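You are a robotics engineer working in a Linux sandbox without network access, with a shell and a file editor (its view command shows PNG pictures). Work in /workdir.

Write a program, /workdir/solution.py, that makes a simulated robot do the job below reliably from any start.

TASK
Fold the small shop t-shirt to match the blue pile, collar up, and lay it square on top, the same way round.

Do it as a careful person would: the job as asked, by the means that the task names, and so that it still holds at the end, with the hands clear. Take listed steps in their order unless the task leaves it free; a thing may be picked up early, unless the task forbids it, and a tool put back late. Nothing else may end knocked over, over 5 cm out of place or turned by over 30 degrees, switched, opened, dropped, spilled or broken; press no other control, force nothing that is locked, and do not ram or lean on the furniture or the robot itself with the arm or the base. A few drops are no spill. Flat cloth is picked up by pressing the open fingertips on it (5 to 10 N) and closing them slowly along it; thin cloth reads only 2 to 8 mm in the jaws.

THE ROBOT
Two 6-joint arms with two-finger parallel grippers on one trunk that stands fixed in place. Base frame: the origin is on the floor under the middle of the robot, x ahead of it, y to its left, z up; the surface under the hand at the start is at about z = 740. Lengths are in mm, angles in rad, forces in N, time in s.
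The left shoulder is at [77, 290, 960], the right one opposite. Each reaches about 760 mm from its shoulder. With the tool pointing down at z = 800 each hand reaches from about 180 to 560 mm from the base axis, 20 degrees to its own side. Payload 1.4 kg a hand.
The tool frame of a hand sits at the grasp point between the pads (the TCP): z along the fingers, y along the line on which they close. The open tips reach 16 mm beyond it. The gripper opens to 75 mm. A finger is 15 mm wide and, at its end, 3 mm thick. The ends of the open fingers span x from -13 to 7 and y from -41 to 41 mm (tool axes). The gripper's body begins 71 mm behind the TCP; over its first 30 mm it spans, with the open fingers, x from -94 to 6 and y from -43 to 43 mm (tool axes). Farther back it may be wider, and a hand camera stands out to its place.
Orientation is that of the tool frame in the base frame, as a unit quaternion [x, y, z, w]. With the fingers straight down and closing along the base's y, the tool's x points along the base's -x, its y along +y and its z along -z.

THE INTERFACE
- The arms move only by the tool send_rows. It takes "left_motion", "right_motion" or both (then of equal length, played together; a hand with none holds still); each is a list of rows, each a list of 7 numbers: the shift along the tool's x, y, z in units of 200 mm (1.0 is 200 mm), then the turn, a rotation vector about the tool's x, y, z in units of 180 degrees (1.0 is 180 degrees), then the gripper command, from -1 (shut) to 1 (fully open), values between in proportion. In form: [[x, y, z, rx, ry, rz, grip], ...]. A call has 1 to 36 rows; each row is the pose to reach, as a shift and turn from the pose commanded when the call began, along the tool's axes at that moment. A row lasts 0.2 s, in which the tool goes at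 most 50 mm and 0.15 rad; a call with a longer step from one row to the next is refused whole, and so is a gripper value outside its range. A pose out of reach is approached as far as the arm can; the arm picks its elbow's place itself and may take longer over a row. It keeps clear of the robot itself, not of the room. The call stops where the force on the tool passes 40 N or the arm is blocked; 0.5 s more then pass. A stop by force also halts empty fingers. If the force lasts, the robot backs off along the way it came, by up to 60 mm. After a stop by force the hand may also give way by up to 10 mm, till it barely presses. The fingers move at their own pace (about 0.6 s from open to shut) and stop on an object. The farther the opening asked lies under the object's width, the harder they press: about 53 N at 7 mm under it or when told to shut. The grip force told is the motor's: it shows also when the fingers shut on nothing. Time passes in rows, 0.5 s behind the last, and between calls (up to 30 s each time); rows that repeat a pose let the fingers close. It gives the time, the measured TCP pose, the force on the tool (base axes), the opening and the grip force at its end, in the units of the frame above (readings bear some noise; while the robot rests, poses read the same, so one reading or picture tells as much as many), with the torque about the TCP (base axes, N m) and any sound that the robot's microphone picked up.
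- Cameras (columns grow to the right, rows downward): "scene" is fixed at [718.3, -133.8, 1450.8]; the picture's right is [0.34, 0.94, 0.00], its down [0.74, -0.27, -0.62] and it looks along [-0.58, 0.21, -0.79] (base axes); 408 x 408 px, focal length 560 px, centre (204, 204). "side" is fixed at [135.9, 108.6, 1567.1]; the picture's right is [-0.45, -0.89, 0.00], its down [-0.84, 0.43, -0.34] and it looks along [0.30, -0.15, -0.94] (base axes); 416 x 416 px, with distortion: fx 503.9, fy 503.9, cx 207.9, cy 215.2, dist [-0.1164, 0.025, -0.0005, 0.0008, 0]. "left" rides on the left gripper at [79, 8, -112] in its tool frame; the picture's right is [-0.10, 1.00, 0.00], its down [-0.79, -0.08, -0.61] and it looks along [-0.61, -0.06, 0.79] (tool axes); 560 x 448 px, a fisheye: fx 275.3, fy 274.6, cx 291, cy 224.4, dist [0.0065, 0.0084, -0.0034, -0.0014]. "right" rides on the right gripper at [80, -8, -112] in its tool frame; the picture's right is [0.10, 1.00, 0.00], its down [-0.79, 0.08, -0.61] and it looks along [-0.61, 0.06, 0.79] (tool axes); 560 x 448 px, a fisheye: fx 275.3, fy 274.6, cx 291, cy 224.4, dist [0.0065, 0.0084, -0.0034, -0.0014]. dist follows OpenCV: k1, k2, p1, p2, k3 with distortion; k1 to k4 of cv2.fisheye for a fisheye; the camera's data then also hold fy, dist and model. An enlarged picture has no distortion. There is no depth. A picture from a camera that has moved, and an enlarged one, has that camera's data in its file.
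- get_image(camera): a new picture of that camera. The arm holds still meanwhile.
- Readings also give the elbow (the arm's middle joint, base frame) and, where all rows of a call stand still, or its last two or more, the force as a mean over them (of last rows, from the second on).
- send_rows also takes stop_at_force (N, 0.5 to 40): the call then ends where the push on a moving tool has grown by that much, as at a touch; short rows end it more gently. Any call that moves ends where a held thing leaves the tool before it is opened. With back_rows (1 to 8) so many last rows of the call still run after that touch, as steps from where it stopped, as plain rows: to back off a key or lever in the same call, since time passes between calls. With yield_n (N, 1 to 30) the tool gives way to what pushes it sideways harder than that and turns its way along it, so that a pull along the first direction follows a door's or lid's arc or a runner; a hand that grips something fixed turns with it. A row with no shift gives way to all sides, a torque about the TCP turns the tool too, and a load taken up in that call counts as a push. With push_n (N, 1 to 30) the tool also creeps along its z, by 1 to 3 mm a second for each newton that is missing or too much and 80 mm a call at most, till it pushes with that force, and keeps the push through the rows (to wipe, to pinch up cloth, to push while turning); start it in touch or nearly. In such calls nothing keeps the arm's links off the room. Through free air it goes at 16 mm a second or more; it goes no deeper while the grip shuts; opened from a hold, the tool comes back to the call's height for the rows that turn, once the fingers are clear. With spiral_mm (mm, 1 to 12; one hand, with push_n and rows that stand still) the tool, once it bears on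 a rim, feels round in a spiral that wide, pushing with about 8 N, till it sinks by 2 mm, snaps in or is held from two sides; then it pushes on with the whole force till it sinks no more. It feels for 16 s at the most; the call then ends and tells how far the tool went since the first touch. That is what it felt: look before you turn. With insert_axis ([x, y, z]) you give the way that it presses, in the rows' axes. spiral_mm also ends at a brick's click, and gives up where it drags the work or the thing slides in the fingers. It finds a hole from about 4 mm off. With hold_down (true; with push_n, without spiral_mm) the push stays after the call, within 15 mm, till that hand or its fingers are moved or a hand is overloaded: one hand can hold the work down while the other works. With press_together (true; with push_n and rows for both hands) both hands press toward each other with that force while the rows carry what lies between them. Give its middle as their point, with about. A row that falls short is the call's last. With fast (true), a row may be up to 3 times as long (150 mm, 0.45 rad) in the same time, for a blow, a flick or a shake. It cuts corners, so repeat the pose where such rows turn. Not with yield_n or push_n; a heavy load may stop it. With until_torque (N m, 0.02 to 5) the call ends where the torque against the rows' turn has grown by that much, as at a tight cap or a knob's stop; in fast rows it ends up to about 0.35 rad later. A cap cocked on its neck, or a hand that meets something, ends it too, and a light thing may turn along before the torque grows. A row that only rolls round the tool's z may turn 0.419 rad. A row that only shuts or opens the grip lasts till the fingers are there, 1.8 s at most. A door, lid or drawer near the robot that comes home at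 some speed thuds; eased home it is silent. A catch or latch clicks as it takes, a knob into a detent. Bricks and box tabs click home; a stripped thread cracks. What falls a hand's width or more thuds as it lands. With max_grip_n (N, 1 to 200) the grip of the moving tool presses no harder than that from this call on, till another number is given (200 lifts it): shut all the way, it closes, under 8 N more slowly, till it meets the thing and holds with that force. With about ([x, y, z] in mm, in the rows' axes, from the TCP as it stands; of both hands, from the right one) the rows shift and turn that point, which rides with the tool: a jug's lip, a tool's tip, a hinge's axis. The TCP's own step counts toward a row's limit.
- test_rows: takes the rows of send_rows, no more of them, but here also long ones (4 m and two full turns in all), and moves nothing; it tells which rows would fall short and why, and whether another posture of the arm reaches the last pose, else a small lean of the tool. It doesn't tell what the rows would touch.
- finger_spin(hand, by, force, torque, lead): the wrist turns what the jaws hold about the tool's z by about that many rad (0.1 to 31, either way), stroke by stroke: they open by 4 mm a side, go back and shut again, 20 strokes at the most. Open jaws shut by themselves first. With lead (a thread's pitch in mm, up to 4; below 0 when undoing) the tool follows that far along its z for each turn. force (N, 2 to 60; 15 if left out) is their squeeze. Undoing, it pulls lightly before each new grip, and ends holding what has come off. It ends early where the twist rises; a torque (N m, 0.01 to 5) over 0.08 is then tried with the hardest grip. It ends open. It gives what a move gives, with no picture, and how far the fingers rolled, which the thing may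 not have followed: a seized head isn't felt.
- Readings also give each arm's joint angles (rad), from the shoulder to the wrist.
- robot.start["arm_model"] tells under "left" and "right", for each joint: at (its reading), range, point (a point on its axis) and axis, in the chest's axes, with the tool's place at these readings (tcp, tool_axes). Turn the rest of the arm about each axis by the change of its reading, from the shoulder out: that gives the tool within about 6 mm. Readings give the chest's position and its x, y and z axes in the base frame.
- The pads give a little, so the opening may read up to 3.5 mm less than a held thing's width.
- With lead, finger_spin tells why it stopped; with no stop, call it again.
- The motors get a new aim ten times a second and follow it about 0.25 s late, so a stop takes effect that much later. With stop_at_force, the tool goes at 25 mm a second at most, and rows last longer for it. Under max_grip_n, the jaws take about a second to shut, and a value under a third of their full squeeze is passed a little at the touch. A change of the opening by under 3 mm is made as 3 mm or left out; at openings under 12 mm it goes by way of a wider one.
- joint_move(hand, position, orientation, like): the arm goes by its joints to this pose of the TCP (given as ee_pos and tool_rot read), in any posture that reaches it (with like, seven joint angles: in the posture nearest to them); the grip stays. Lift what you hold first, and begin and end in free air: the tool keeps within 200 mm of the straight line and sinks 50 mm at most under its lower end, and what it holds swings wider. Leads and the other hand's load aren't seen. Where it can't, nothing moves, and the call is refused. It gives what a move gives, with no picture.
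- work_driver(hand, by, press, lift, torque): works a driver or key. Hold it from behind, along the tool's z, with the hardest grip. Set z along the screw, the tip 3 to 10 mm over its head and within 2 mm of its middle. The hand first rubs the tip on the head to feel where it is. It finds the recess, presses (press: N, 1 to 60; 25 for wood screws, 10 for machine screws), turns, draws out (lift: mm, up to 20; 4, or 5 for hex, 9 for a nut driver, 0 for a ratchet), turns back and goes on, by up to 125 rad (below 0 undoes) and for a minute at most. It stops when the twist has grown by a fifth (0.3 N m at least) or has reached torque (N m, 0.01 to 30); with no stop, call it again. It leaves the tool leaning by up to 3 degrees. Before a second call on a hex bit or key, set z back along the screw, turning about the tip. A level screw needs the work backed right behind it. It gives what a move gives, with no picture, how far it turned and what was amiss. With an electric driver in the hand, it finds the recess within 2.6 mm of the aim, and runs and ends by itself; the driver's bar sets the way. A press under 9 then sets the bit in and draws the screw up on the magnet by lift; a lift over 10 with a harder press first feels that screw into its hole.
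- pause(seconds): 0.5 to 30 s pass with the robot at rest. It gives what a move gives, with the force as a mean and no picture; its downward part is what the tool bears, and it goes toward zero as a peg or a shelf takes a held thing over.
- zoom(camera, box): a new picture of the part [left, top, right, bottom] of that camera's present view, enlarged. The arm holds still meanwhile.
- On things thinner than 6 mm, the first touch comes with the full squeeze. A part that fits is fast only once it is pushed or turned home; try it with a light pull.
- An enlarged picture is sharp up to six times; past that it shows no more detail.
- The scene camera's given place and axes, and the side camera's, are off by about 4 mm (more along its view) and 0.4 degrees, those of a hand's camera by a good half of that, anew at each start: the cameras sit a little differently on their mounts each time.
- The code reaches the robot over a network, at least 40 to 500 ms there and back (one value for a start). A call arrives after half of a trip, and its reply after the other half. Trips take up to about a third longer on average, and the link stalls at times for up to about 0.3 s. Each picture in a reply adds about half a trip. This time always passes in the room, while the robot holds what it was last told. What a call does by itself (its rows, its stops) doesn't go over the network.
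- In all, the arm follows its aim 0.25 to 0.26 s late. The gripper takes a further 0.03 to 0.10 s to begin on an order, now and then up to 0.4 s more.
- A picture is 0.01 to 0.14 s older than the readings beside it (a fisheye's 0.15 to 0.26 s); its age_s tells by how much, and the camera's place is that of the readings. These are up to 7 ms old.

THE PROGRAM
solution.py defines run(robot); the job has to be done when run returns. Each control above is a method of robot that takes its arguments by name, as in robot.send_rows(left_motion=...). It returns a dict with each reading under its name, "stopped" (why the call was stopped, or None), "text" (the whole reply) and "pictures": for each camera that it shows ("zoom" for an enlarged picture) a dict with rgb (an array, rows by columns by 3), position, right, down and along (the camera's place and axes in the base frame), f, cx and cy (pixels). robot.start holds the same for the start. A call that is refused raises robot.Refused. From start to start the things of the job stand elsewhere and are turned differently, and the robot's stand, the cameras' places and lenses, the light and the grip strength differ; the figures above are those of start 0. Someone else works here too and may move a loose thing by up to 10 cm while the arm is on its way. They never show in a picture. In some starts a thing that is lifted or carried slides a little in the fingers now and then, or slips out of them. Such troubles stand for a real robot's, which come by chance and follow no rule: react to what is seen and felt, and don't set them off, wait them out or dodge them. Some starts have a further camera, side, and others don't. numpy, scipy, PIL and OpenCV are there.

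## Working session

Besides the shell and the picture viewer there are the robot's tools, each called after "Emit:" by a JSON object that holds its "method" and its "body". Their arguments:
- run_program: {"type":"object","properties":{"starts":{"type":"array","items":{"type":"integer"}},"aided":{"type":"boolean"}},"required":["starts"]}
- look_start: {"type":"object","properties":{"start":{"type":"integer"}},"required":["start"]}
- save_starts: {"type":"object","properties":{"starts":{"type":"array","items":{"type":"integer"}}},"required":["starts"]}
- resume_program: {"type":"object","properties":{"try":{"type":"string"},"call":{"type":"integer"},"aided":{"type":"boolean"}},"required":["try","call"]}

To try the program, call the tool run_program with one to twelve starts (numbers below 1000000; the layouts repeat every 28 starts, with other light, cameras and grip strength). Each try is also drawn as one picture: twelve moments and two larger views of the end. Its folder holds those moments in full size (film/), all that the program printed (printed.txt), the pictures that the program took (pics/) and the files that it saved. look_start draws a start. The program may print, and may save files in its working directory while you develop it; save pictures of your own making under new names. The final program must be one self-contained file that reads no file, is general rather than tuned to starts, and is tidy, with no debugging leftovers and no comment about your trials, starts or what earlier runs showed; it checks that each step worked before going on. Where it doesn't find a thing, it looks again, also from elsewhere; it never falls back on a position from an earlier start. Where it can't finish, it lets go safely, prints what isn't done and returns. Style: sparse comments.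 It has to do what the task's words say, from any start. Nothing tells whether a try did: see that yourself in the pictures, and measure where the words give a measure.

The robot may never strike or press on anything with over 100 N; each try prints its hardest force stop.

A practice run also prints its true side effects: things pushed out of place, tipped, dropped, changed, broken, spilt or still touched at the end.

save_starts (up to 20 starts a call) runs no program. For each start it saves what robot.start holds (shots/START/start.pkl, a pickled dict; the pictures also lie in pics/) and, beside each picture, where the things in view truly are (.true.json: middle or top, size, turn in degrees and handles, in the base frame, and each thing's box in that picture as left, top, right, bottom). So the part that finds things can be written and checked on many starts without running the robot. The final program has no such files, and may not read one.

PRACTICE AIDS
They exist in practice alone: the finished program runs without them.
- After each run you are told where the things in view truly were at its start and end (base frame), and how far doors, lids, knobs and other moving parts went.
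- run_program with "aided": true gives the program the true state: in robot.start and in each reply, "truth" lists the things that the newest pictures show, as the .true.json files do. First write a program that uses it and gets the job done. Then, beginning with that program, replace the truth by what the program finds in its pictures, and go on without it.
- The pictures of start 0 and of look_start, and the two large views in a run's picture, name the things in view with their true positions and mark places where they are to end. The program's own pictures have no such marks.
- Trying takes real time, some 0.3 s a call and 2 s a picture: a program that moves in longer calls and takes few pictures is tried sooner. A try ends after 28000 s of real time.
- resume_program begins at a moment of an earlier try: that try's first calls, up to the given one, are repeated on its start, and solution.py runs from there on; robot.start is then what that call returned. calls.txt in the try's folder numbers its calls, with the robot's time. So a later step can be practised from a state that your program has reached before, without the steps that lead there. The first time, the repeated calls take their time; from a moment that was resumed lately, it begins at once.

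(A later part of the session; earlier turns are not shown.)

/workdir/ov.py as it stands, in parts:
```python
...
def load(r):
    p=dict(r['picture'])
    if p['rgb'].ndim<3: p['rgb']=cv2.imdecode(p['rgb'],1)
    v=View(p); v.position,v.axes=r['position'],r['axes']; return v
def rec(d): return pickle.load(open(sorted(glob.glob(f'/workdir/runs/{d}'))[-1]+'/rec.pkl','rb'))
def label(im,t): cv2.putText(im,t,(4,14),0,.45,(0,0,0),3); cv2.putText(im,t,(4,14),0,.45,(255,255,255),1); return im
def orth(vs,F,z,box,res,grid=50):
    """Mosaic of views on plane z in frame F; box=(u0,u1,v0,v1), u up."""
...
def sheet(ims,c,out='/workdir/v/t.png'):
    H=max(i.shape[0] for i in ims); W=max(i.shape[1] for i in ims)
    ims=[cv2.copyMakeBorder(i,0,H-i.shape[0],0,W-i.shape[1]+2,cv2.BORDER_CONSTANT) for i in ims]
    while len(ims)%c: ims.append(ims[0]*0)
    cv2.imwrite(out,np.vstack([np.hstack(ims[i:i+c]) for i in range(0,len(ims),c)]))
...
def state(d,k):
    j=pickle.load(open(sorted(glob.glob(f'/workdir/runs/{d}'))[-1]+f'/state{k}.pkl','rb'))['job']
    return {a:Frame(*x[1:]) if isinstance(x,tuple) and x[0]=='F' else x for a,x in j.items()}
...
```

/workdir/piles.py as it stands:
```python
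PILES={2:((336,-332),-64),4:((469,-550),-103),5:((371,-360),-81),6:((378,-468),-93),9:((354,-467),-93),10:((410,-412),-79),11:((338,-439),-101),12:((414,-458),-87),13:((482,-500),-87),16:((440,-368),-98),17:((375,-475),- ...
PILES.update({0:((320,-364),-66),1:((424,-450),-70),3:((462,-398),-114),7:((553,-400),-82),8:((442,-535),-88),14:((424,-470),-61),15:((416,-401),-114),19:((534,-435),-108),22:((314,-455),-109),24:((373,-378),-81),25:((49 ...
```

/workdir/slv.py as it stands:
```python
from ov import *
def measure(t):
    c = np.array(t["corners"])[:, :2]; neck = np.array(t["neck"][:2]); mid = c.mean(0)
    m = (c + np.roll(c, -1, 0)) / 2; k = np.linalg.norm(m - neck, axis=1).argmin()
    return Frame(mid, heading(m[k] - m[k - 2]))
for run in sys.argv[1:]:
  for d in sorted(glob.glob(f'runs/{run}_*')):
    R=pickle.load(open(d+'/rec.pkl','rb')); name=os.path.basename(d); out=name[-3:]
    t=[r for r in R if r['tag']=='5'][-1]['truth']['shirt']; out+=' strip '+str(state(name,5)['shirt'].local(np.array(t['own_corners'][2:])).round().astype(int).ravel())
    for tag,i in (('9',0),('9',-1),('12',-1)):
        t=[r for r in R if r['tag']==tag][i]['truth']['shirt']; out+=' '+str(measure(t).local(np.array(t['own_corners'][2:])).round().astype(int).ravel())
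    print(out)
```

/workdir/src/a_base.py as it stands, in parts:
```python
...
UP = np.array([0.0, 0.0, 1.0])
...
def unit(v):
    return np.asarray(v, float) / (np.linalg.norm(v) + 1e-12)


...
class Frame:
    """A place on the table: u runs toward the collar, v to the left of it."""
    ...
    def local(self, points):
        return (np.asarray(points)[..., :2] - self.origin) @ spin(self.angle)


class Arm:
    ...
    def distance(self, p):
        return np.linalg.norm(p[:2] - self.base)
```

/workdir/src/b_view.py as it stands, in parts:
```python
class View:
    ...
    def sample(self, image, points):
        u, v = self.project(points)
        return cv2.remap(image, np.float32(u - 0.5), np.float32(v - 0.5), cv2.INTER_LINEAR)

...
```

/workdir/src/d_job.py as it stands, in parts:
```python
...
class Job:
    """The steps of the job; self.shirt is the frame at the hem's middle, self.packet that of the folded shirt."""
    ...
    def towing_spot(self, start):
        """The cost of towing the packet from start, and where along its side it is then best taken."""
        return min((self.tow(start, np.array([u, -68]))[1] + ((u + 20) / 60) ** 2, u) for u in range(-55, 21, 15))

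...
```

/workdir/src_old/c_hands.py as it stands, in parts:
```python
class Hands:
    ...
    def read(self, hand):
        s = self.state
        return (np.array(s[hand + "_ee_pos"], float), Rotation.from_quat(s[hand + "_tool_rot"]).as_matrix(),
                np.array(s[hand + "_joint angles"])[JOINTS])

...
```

```bash
cd /workdir && python3 st.py 073 packet; cp v/t.png v/a.png; python3 st.py 073 turned; python3 -c "
import cv2,numpy as np
a,b=cv2.imread('v/a.png'),cv2.imread('v/t.png'); h,w=a.shape[0]//3,a.shape[1]//4
t=[]
for k in range(12):
    i,j=divmod(k,4); t+=[cv2.resize(x[i*h:(i+1)*h,j*w:(j+1)*w],None,fx=.75,fy=.75,interpolation=cv2.INTER_AREA) for x in (a,b)]
cv2.imwrite('v/t.png',np.vstack([np.hstack(t[i:i+6]) for i in range(0,24,6)]))"; for d in runs/073_*; do echo ${d##*t} $(grep -h '^   true' $d/log.txt | sed 's/.*neck//; s/hem.*//'); done
```

```text
645 [100. 15.] [99. 13.] [105. 11.] [104. 6.]
647 [102. 24.] [86. 52.] [92. 51.] [86. 51.]
648 [110. 13.] [109. 8.] [114. 5.] [114. 4.]
651 [118. 4.] [119. 4.] [124. 9.] [117. 8.]
652 [98. -6.] [99. -2.] [102. 1.] [100. 3.]
656 [112. -0.] [110. 6.] [115. 16.] [110. 18.]
657 [103. -4.] [100. -5.] [108. -9.] [107. -12.]
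659 [103. 6.] [104. 4.] [109. 2.] [106. -0.]
660 [77. 1.] [95. 15.] [97. 19.] [90. 20.]
663 [96. 27.] [105. 13.] [112. 21.] [108. 16.]
669 [101. -3.] [97. -5.] [104. -10.] [106. -15.] [110. -6.]
671 [111. 8.] [107. 5.] [114. 1.] [113. -3.]
```

View /workdir/v/t.png

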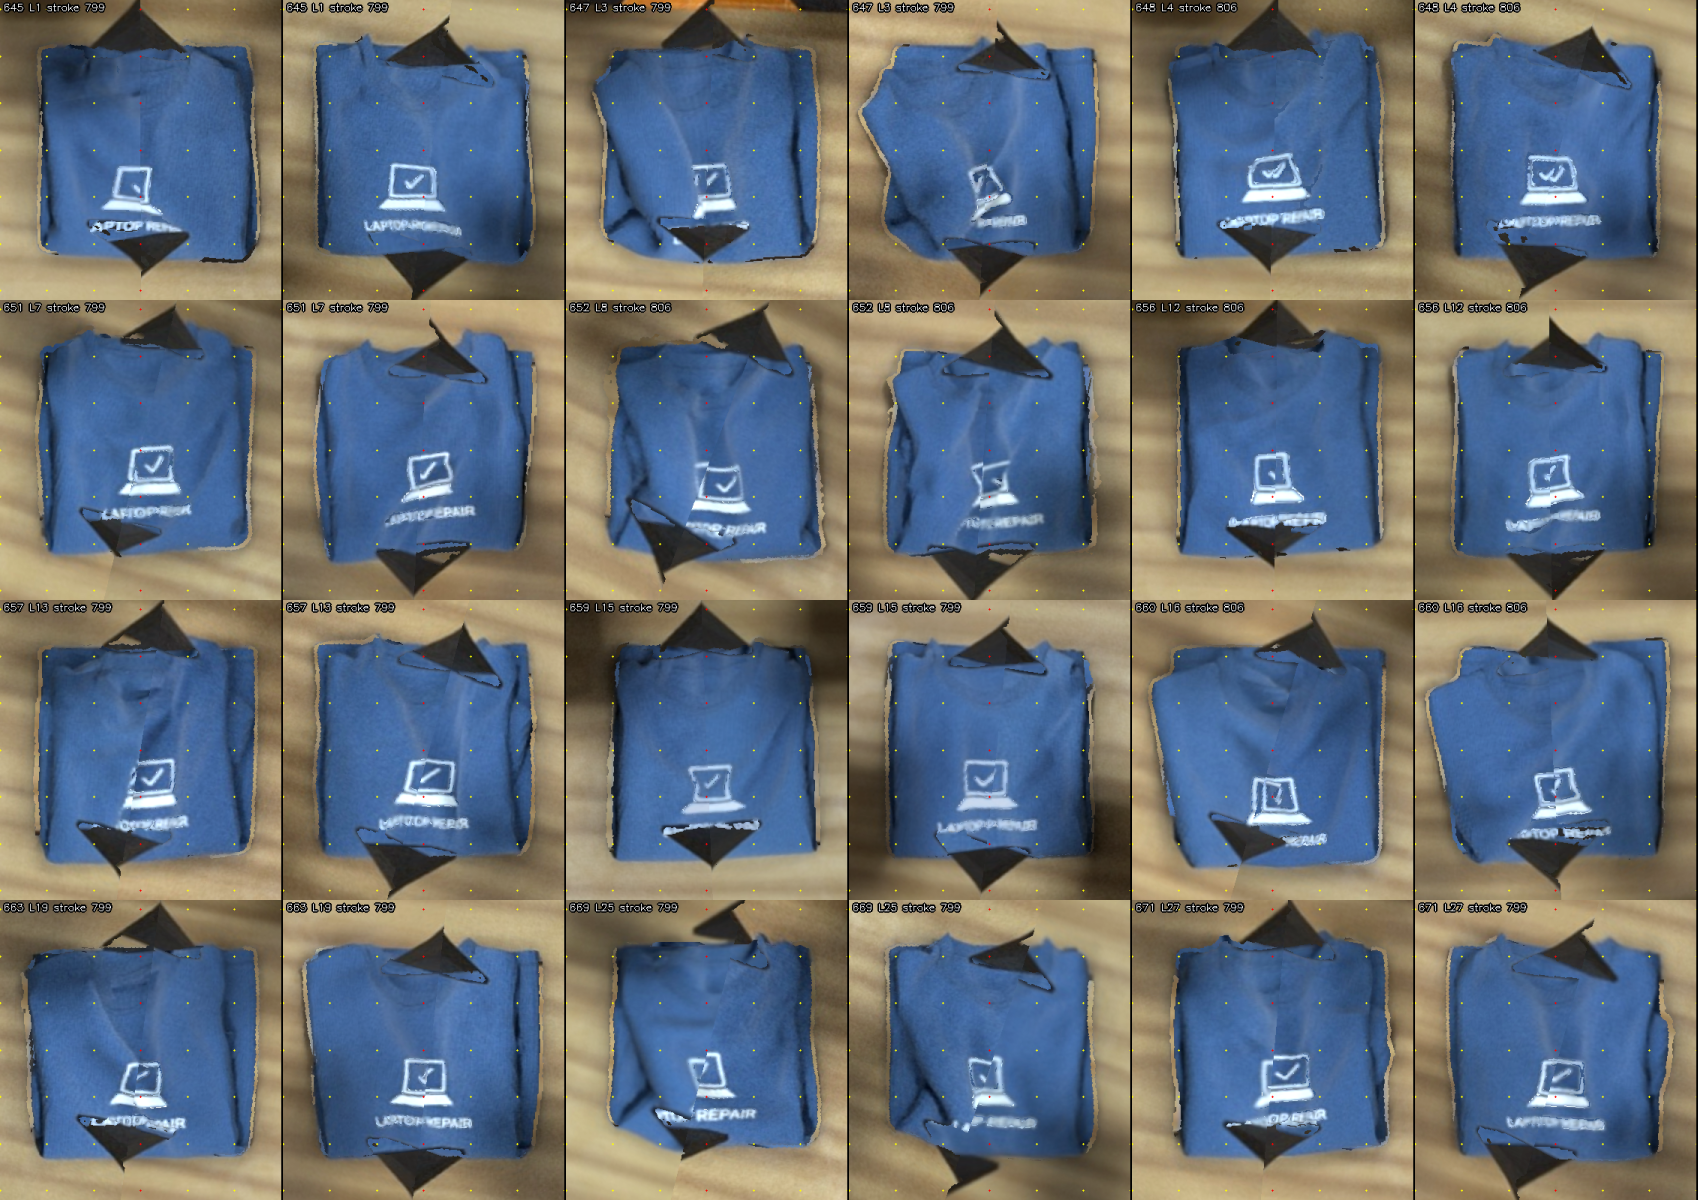

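```bash
cd /workdir && python3 st.py 073 strip 647 669 652 660 663 659; cp v/t.png v/a.png; python3 - <<'E'
from ov import *
a=cv2.imread('v/a.png'); ims=[]
for n in (647,652,659,660,663,669):
    d=f'073_start{n}'; R=rec(d); rs=[r for r in R if r['tag']=='7']; 
    S=state(d,6)['shirt']
    ims.append(label(orth([load(r) for r in rs[:2]],S,750,(150,525,-140,140),1.0),str(n)))
sheet(ims,6); b=cv2.imread('v/t.png'); cv2.imwrite('v/t.png',np.vstack([a,b]))
E
for s in 647 669 660; do sed -n '/== 6/,/-- 7/p' runs/073_start$s/log.txt | grep -v -E 'creep|agree|search|print|==' | cut -c1-130 | sed 's/t=[0-9/]* //; s/rerr.*F/F/' | grep -E 'refit|slide|--'; echo; done
```

```text
  slide [(array([302.,  19.]), array([-11.,  -7.]))]
  refit pic40 (420, 0) [497.  12.] -> [-5.  9.] 2.9 [104. 103.]
-- 6 call 123 pics 40 shirt (72,15)@0.8 packet None pile (452,-396)@-24.0
  refit pic42 (446, 0) [518.  21.] -> [-2. -1.] -0.1 [99. 94.]
  refit pic46 (0, 0) [262.  21.] -> [ 3. -7.] 1.3 [107. 111.]
  refit pic50 (0, 0) [265.  14.] -> [-2. -3.] 1.3 [105. 106.]
-- 7 call 148 pics 50 shirt (72,15)@0.8 packet (379,10)@182.4 pile (452,-396)@-24.0

  slide [(array([285., -41.]), array([-12., -12.]))]
  refit pic40 (420, 0) [475.   3.] -> [-8.  4.] 3.6 [101. 102.]
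-- 6 call 127 pics 40 shirt (64,-116)@16.7 packet None pile (484,-420)@-24.0
  refit pic42 (446, 0) [491.  13.] -> [-2. -6.] -0.4 [100.  95.]
  refit pic46 (0, 0) [283. -42.] -> [ 28. -15.] 1.3 [ 98. 106.]
  refit pic50 (0, 0) [314. -49.] -> [ 1. -3.] -0.1 [100. 102.]
-- 7 call 154 pics 50 shirt (64,-116)@16.7 packet (429,-30)@194.1 pile (484,-420)@-24.0

  slide [(array([286., -32.]), array([-13., -11.]))]
  refit pic40 (420, 0) [478.   4.] -> [-17.   4.] 0.2 [ 98. 109.]
-- 6 call 121 pics 40 shirt (48,-75)@11.0 packet None pile (436,-364)@-18.0
  refit pic42 (446, 0) [486.  10.] -> [3. 4.] 1.6 [ 89. 102.]
  refit pic46 (0, 0) [284. -31.] -> [ 21. -17.] 2.2 [104. 114.]
  refit pic50 (0, 0) [308. -44.] -> [ 0. -7.] 1.3 [102. 106.]
-- 7 call 147 pics 50 shirt (48,-75)@11.0 packet (423,-23)@196.3 pile (436,-364)@-18.0
```

View /workdir/v/t.png

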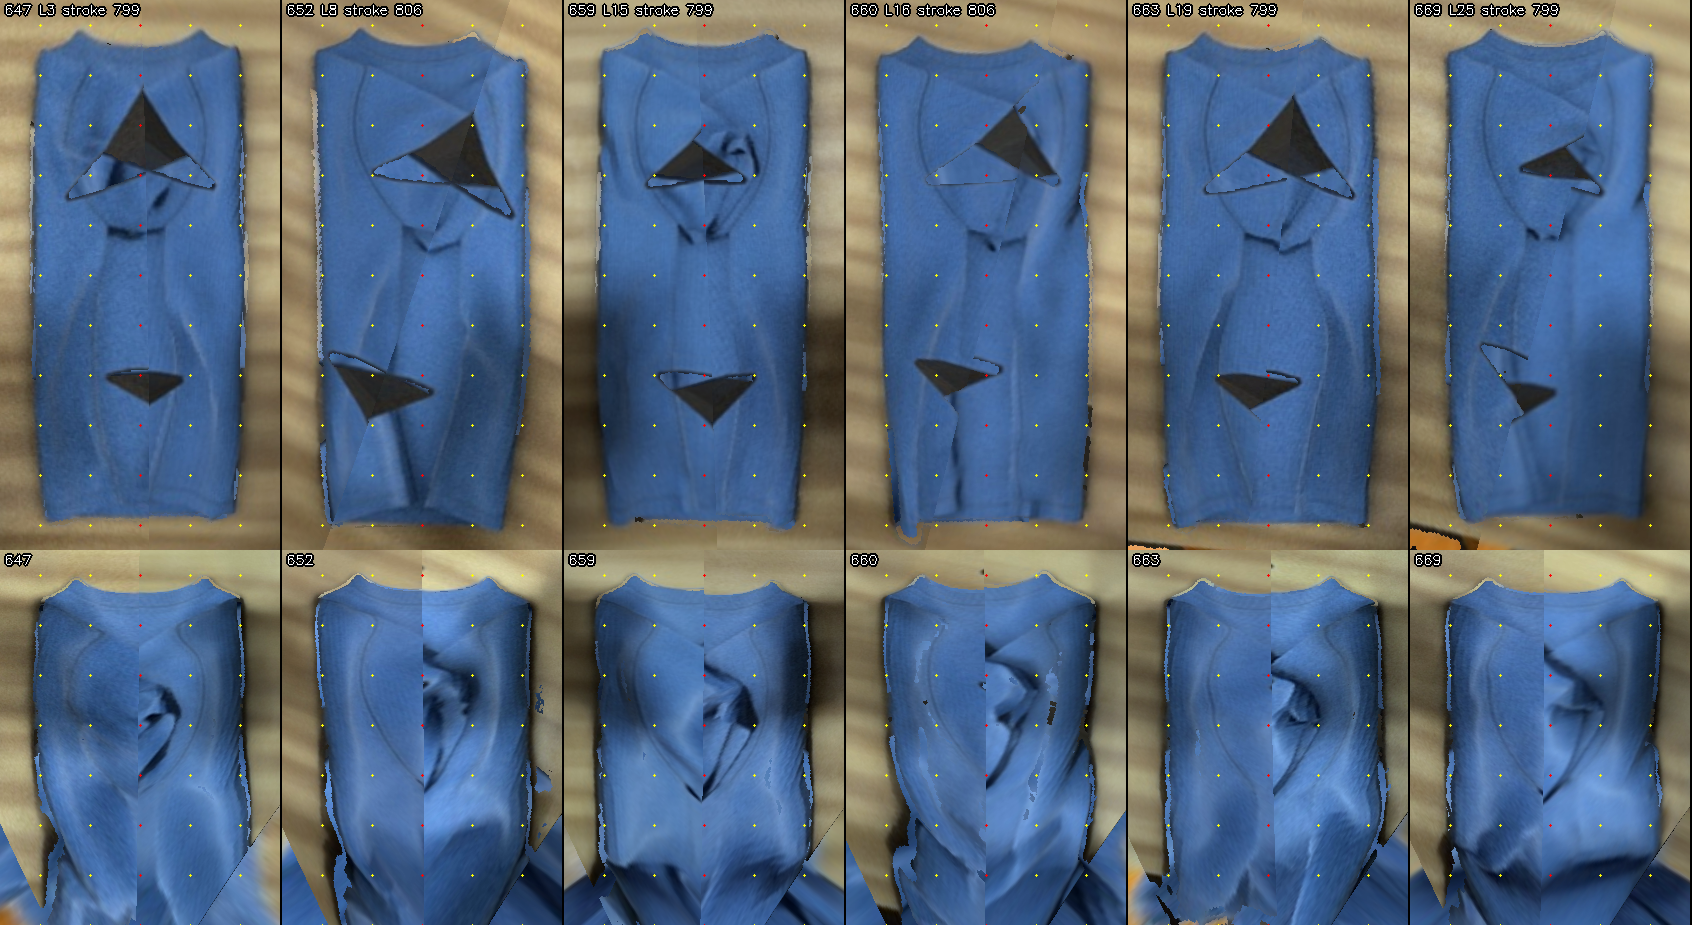

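```bash
cd /workdir && python3 - <<'E'
from ov import *
def persp(v,target,f,W=300,H=300):
    z=unit(target-v.position); x=unit(np.cross(z,UP)); y=np.cross(z,x)
    a,b=np.meshgrid(np.arange(W)-W/2,np.arange(H)-H/2); P=target+(a[...,None]*x+b[...,None]*y)*f
    im=v.sample(v.picture['rgb'],P); g=np.median(v.picture['rgb'][v.blue>0],0) if v.blue.any() else np.array([60,90,130])
    return np.uint8(np.clip(im*(np.array([65,100,150])/g),0,255))[:,:,::-1].copy()
ims=[]
for n in (647,652,669,660,659):
    d=f'073_start{n}'; R=rec(d); rs=[r for r in R if r['tag']=='7'][2:]; K=state(d,7)['packet']
    row=[label(persp(load(r),K(-30,0,790),1.2,280,280),f"{n} {r['cam']}") for r in rs if r['cam']!='scene']
    ims+=row+[row[0]*0]*(6-len(row))
sheet(ims,6)
E
python3 slv.py 073
```

```text
645 strip [388 -41 388  42] [ 18 -61 -16  -4] [ 17 -65 -13  -6] [ 28 -63  -4   1]
647 strip [388 -27 392  32] [  3 -34   8  60] [  6 -31   4  52] [ 14 -50   8  60]
648 strip [384 -40 388  41] [ 18  -2  35 -39] [ 21   2  34 -40] [ 23  -7  38 -35]
651 strip [383 -48 385  47] [  3  15  29 -35] [  1  12  35 -29] [  3   6  36 -34]
652 strip [390 -50 372  29] [ -4 -58  -1  72] [ 10 -54  -7  71] [ 18 -76   0  86]
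656 strip [378 -55 381  26] [ 22  31   4 -35] [ 17  32   9 -34] [ 31  28   8 -30]
657 strip [378 -48 386  30] [ 24 -73  24  67] [ 19 -78  33  69] [ 26 -96  37  74]
659 strip [380 -40 378  55] [ 24 -10  12 -50] [ 23 -12  12 -50] [ 25 -20  19 -52]
660 strip [392 -54 384  30] [ 13 -30  14   3] [ 17 -29  16   9] [ 25 -40  35   6]
663 strip [377 -46 383  39] [ 25 -82  11  83] [ 22 -91  13  87] [  23 -102   15   84]
669 strip [391 -45 395  49] [  8 -62 -19   1] [  4 -72  -9  -6] [ 13 -77  -9  -1]
671 strip [399 -42 373  23] [ 24 -91  20  67] [  20 -100   25   67] [  37 -176  -89  129]
```

View /workdir/v/t.png

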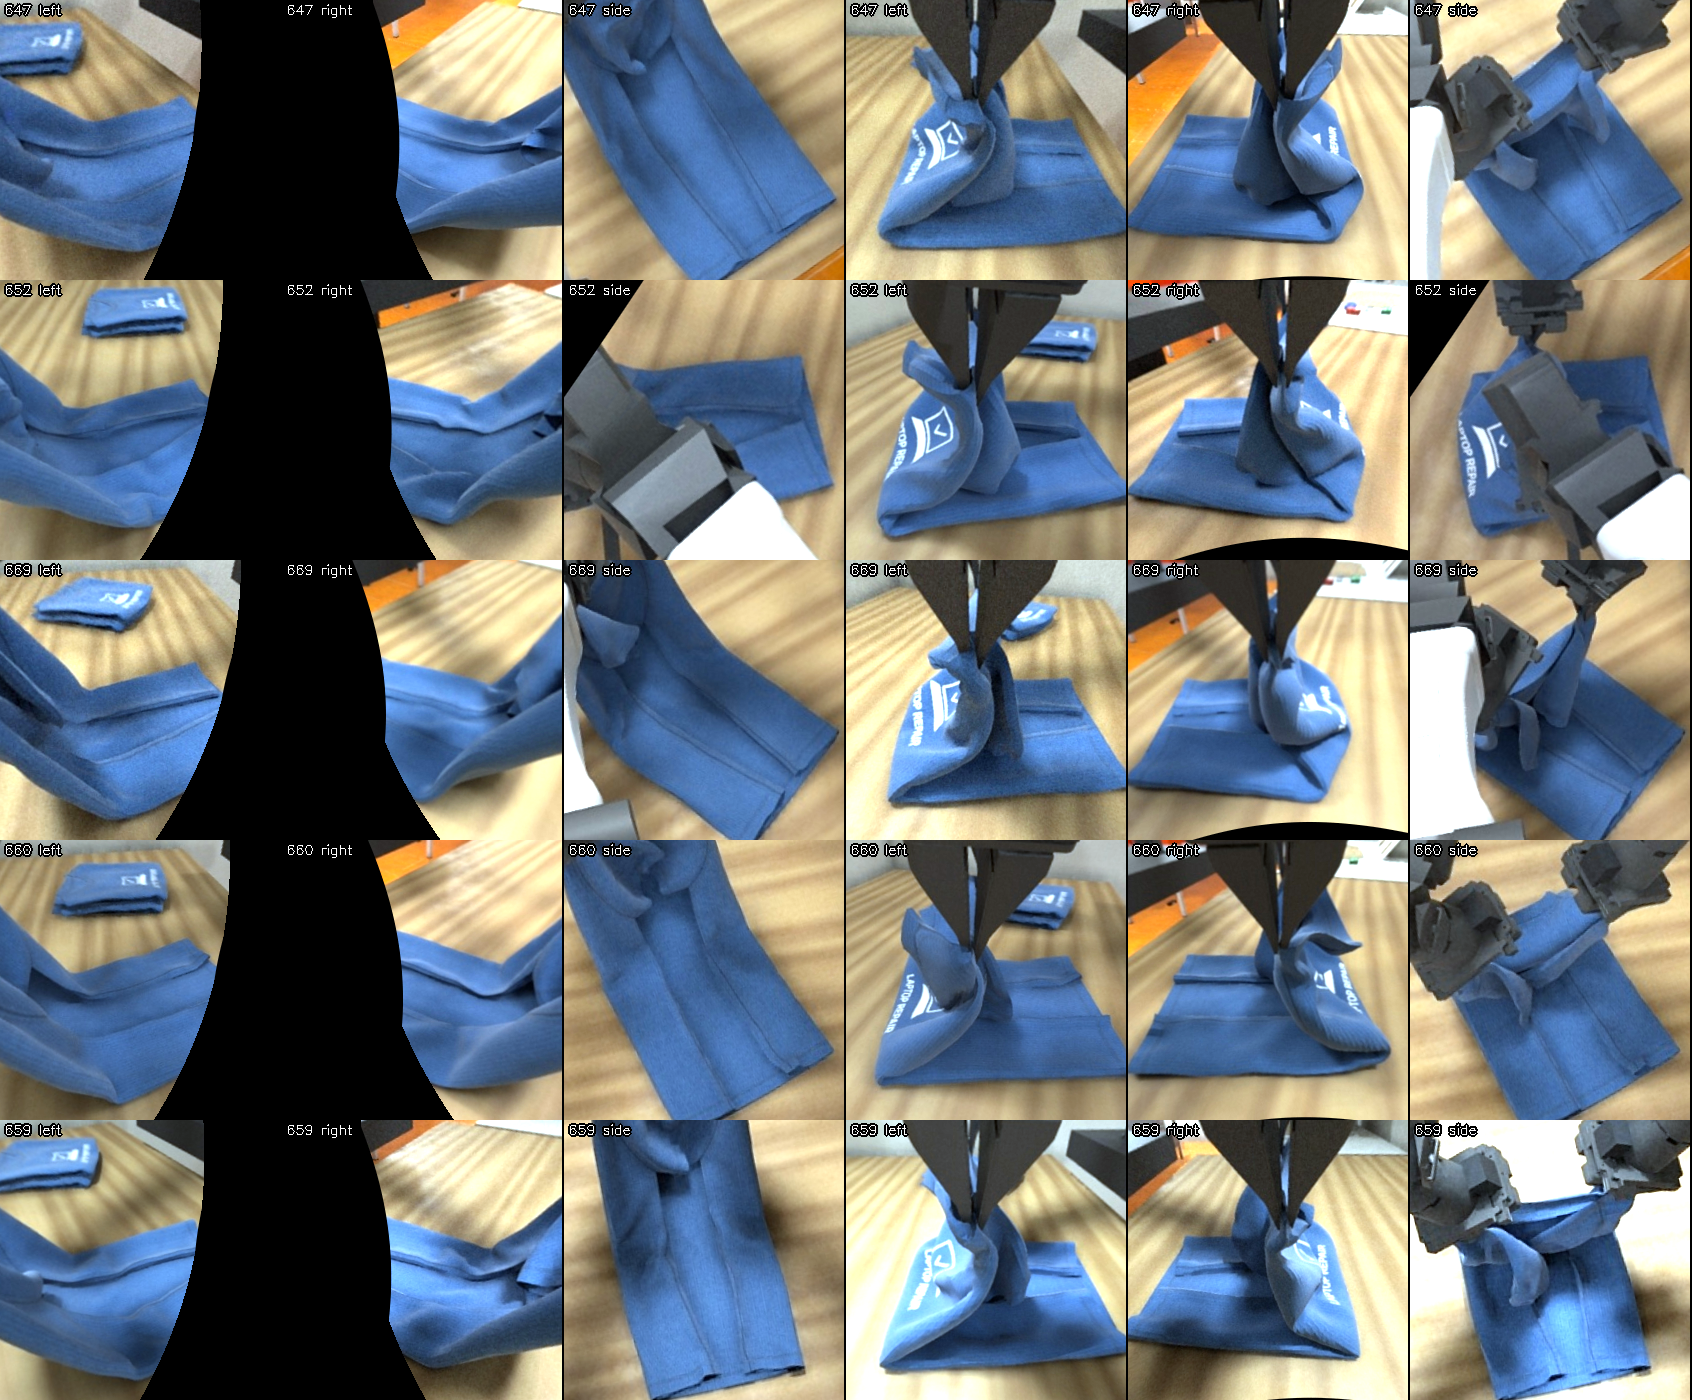

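```bash
cd /workdir && cp -r src src_v7 && cat > berth.py <<'E'
import pickle,sys
exec(''.join(open(f'src/{f}.py').read() for f in ['a_base','b_view','c_hands','d_job']))
from piles import PILES
class Rb: start=pickle.load(open('runs/073_start671/start.pkl','rb'))
J=Job(Rb); J.size=np.array([234.,210]); J.nearest=190; arm=J.arms['right']
for L,(c,y) in sorted(PILES.items(),key=lambda t:t[1][0][0]):
    J.pile=P=Frame(c,y+90); turnat=np.array([420,max(c[1]+430,-60)])
    def cost(F):
        return J.towing_spot(F)[0]+(max(370-F.origin[0],0)/30)**2+(max(arm.distance(F(0,-100))-460,0)/50)**2+(np.linalg.norm(F.origin-turnat)/400)**2
    fs=[Frame(P(u,v),P.angle+a) for u in range(-160,241,20) for v in (320,360,400) for a in (-24,-12,0,12)]
    F=min(fs,key=cost); c0,u0=min(J.towing_spot(Frame(turnat,a))+(a,) for a in range(-24,19,6))[:2]
    print(L,c,y+90,'berth',F.origin.round(),round(F.angle),'in pile',P.local(F.origin).round(),'cost %.2f'%J.towing_spot(F)[0],'grip',J.towing_spot(F)[1],'reach',round(arm.distance(F(0,-100))),'drag',round(np.linalg.norm(F.origin-turnat)),'| direct %.2f'%c0,u0)
E
python3 berth.py; python3 - <<'E'
import pickle,glob
for d in sorted(glob.glob('/workdir/runs/073_*')): print(round(pickle.load(open(d+'/state0.pkl','rb'))['job']['nearest']),end=' ')
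E
```

```text
22 (314, -455) -19 berth [444. -77.] -19 in pile [ -0. 400.] cost 0.05 grip -10 reach 375 drag 57 | direct 0.12 -10
18 (316, -448) 13 berth [382. -22.] 13 in pile [160. 400.] cost 0.12 grip -40 reach 389 drag 38 | direct 0.17 -40
0 (320, -364) 24 berth [377.  99.] 0 in pile [240. 400.] cost 0.29 grip -40 reach 436 drag 55 | direct 0.43 -55
2 (336, -332) 26 berth [376. 133.] 2 in pile [240. 400.] cost 0.29 grip -40 reach 462 drag 56 | direct 0.44 -55
11 (338, -439) -11 berth [434. -50.] -11 in pile [ 20. 400.] cost 0.04 grip -10 reach 386 drag 43 | direct 0.03 -10
9 (354, -467) -3 berth [455. -72.] -3 in pile [ 80. 400.] cost 0.01 grip -25 reach 410 drag 49 | direct 0.07 -10
5 (371, -360) 9 berth [387.  48.] 9 in pile [ 80. 400.] cost 0.01 grip -25 reach 424 drag 40 | direct 0.05 -25
24 (373, -378) 9 berth [389.  30.] 9 in pile [ 80. 400.] cost 0.01 grip -25 reach 415 drag 38 | direct 0.04 -25
17 (375, -475) 12 berth [370. -67.] 12 in pile [ 80. 400.] cost 0.01 grip -25 reach 357 drag 55 | direct 0.09 -25
6 (378, -468) -3 berth [479. -73.] -3 in pile [ 80. 400.] cost 0.01 grip -25 reach 433 drag 68 | direct 0.03 -10
10 (410, -412) 11 berth [412.  -4.] 11 in pile [ 80. 400.] cost 0.01 grip -25 reach 421 drag 23 | direct 0.01 -25
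12 (414, -458) 3 berth [473. -54.] 3 in pile [ 80. 400.] cost 0.01 grip -25 reach 443 drag 59 | direct 0.05 -10
15 (416, -401) -24 berth [508. -48.] -24 in pile [-60. 360.] cost 0.18 grip 5 reach 438 drag 116 | direct 0.49 20
1 (424, -450) 20 berth [376. -84.] 20 in pile [ 80. 360.] cost 0.01 grip -25 reach 371 drag 78 | direct 0.11 -25
14 (424, -470) 29 berth [370. -43.] 29 in pile [160. 400.] cost 0.12 grip -40 reach 397 drag 50 | direct 0.20 -40
16 (440, -368) -8 berth [490. -12.] -8 in pile [ -0. 360.] cost 0.06 grip -10 reach 457 drag 102 | direct 0.18 5
8 (442, -535) 2 berth [ 448. -135.] 2 in pile [ 20. 400.] cost 0.04 grip -10 reach 397 drag 80 | direct 0.04 -10
3 (462, -398) -24 berth [537. -81.] -24 in pile [-60. 320.] cost 0.23 grip 5 reach 455 drag 163 | direct 0.68 20
4 (469, -550) -13 berth [ 501. -147.] -13 in pile [-60. 400.] cost 0.17 grip 5 reach 422 drag 118 | direct 0.30 5
13 (482, -500) 3 berth [ 461. -101.] 3 in pile [  0. 400.] cost 0.05 grip -10 reach 418 drag 58 | direct 0.14 -10
25 (496, -420) -28 berth [558. -91.] -28 in pile [-100.  320.] cost 0.45 grip 20 reach 467 drag 171 | direct 1.45 20
27 (510, -421) -25 berth [535. -36.] -25 in pile [-140.  360.] cost 0.53 grip 20 reach 467 drag 124 | direct 1.32 20
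19 (534, -435) -18 berth [531. -56.] -18 in pile [-120.  360.] cost 0.45 grip 20 reach 465 drag 122 | direct 0.93 20
7 (553, -400) 8 berth [438. -12.] 8 in pile [-60. 400.] cost 0.22 grip 5 reach 435 drag 46 | direct 0.22 5
210 264 252 214 148 225 193 186 228 250 180 251 
```

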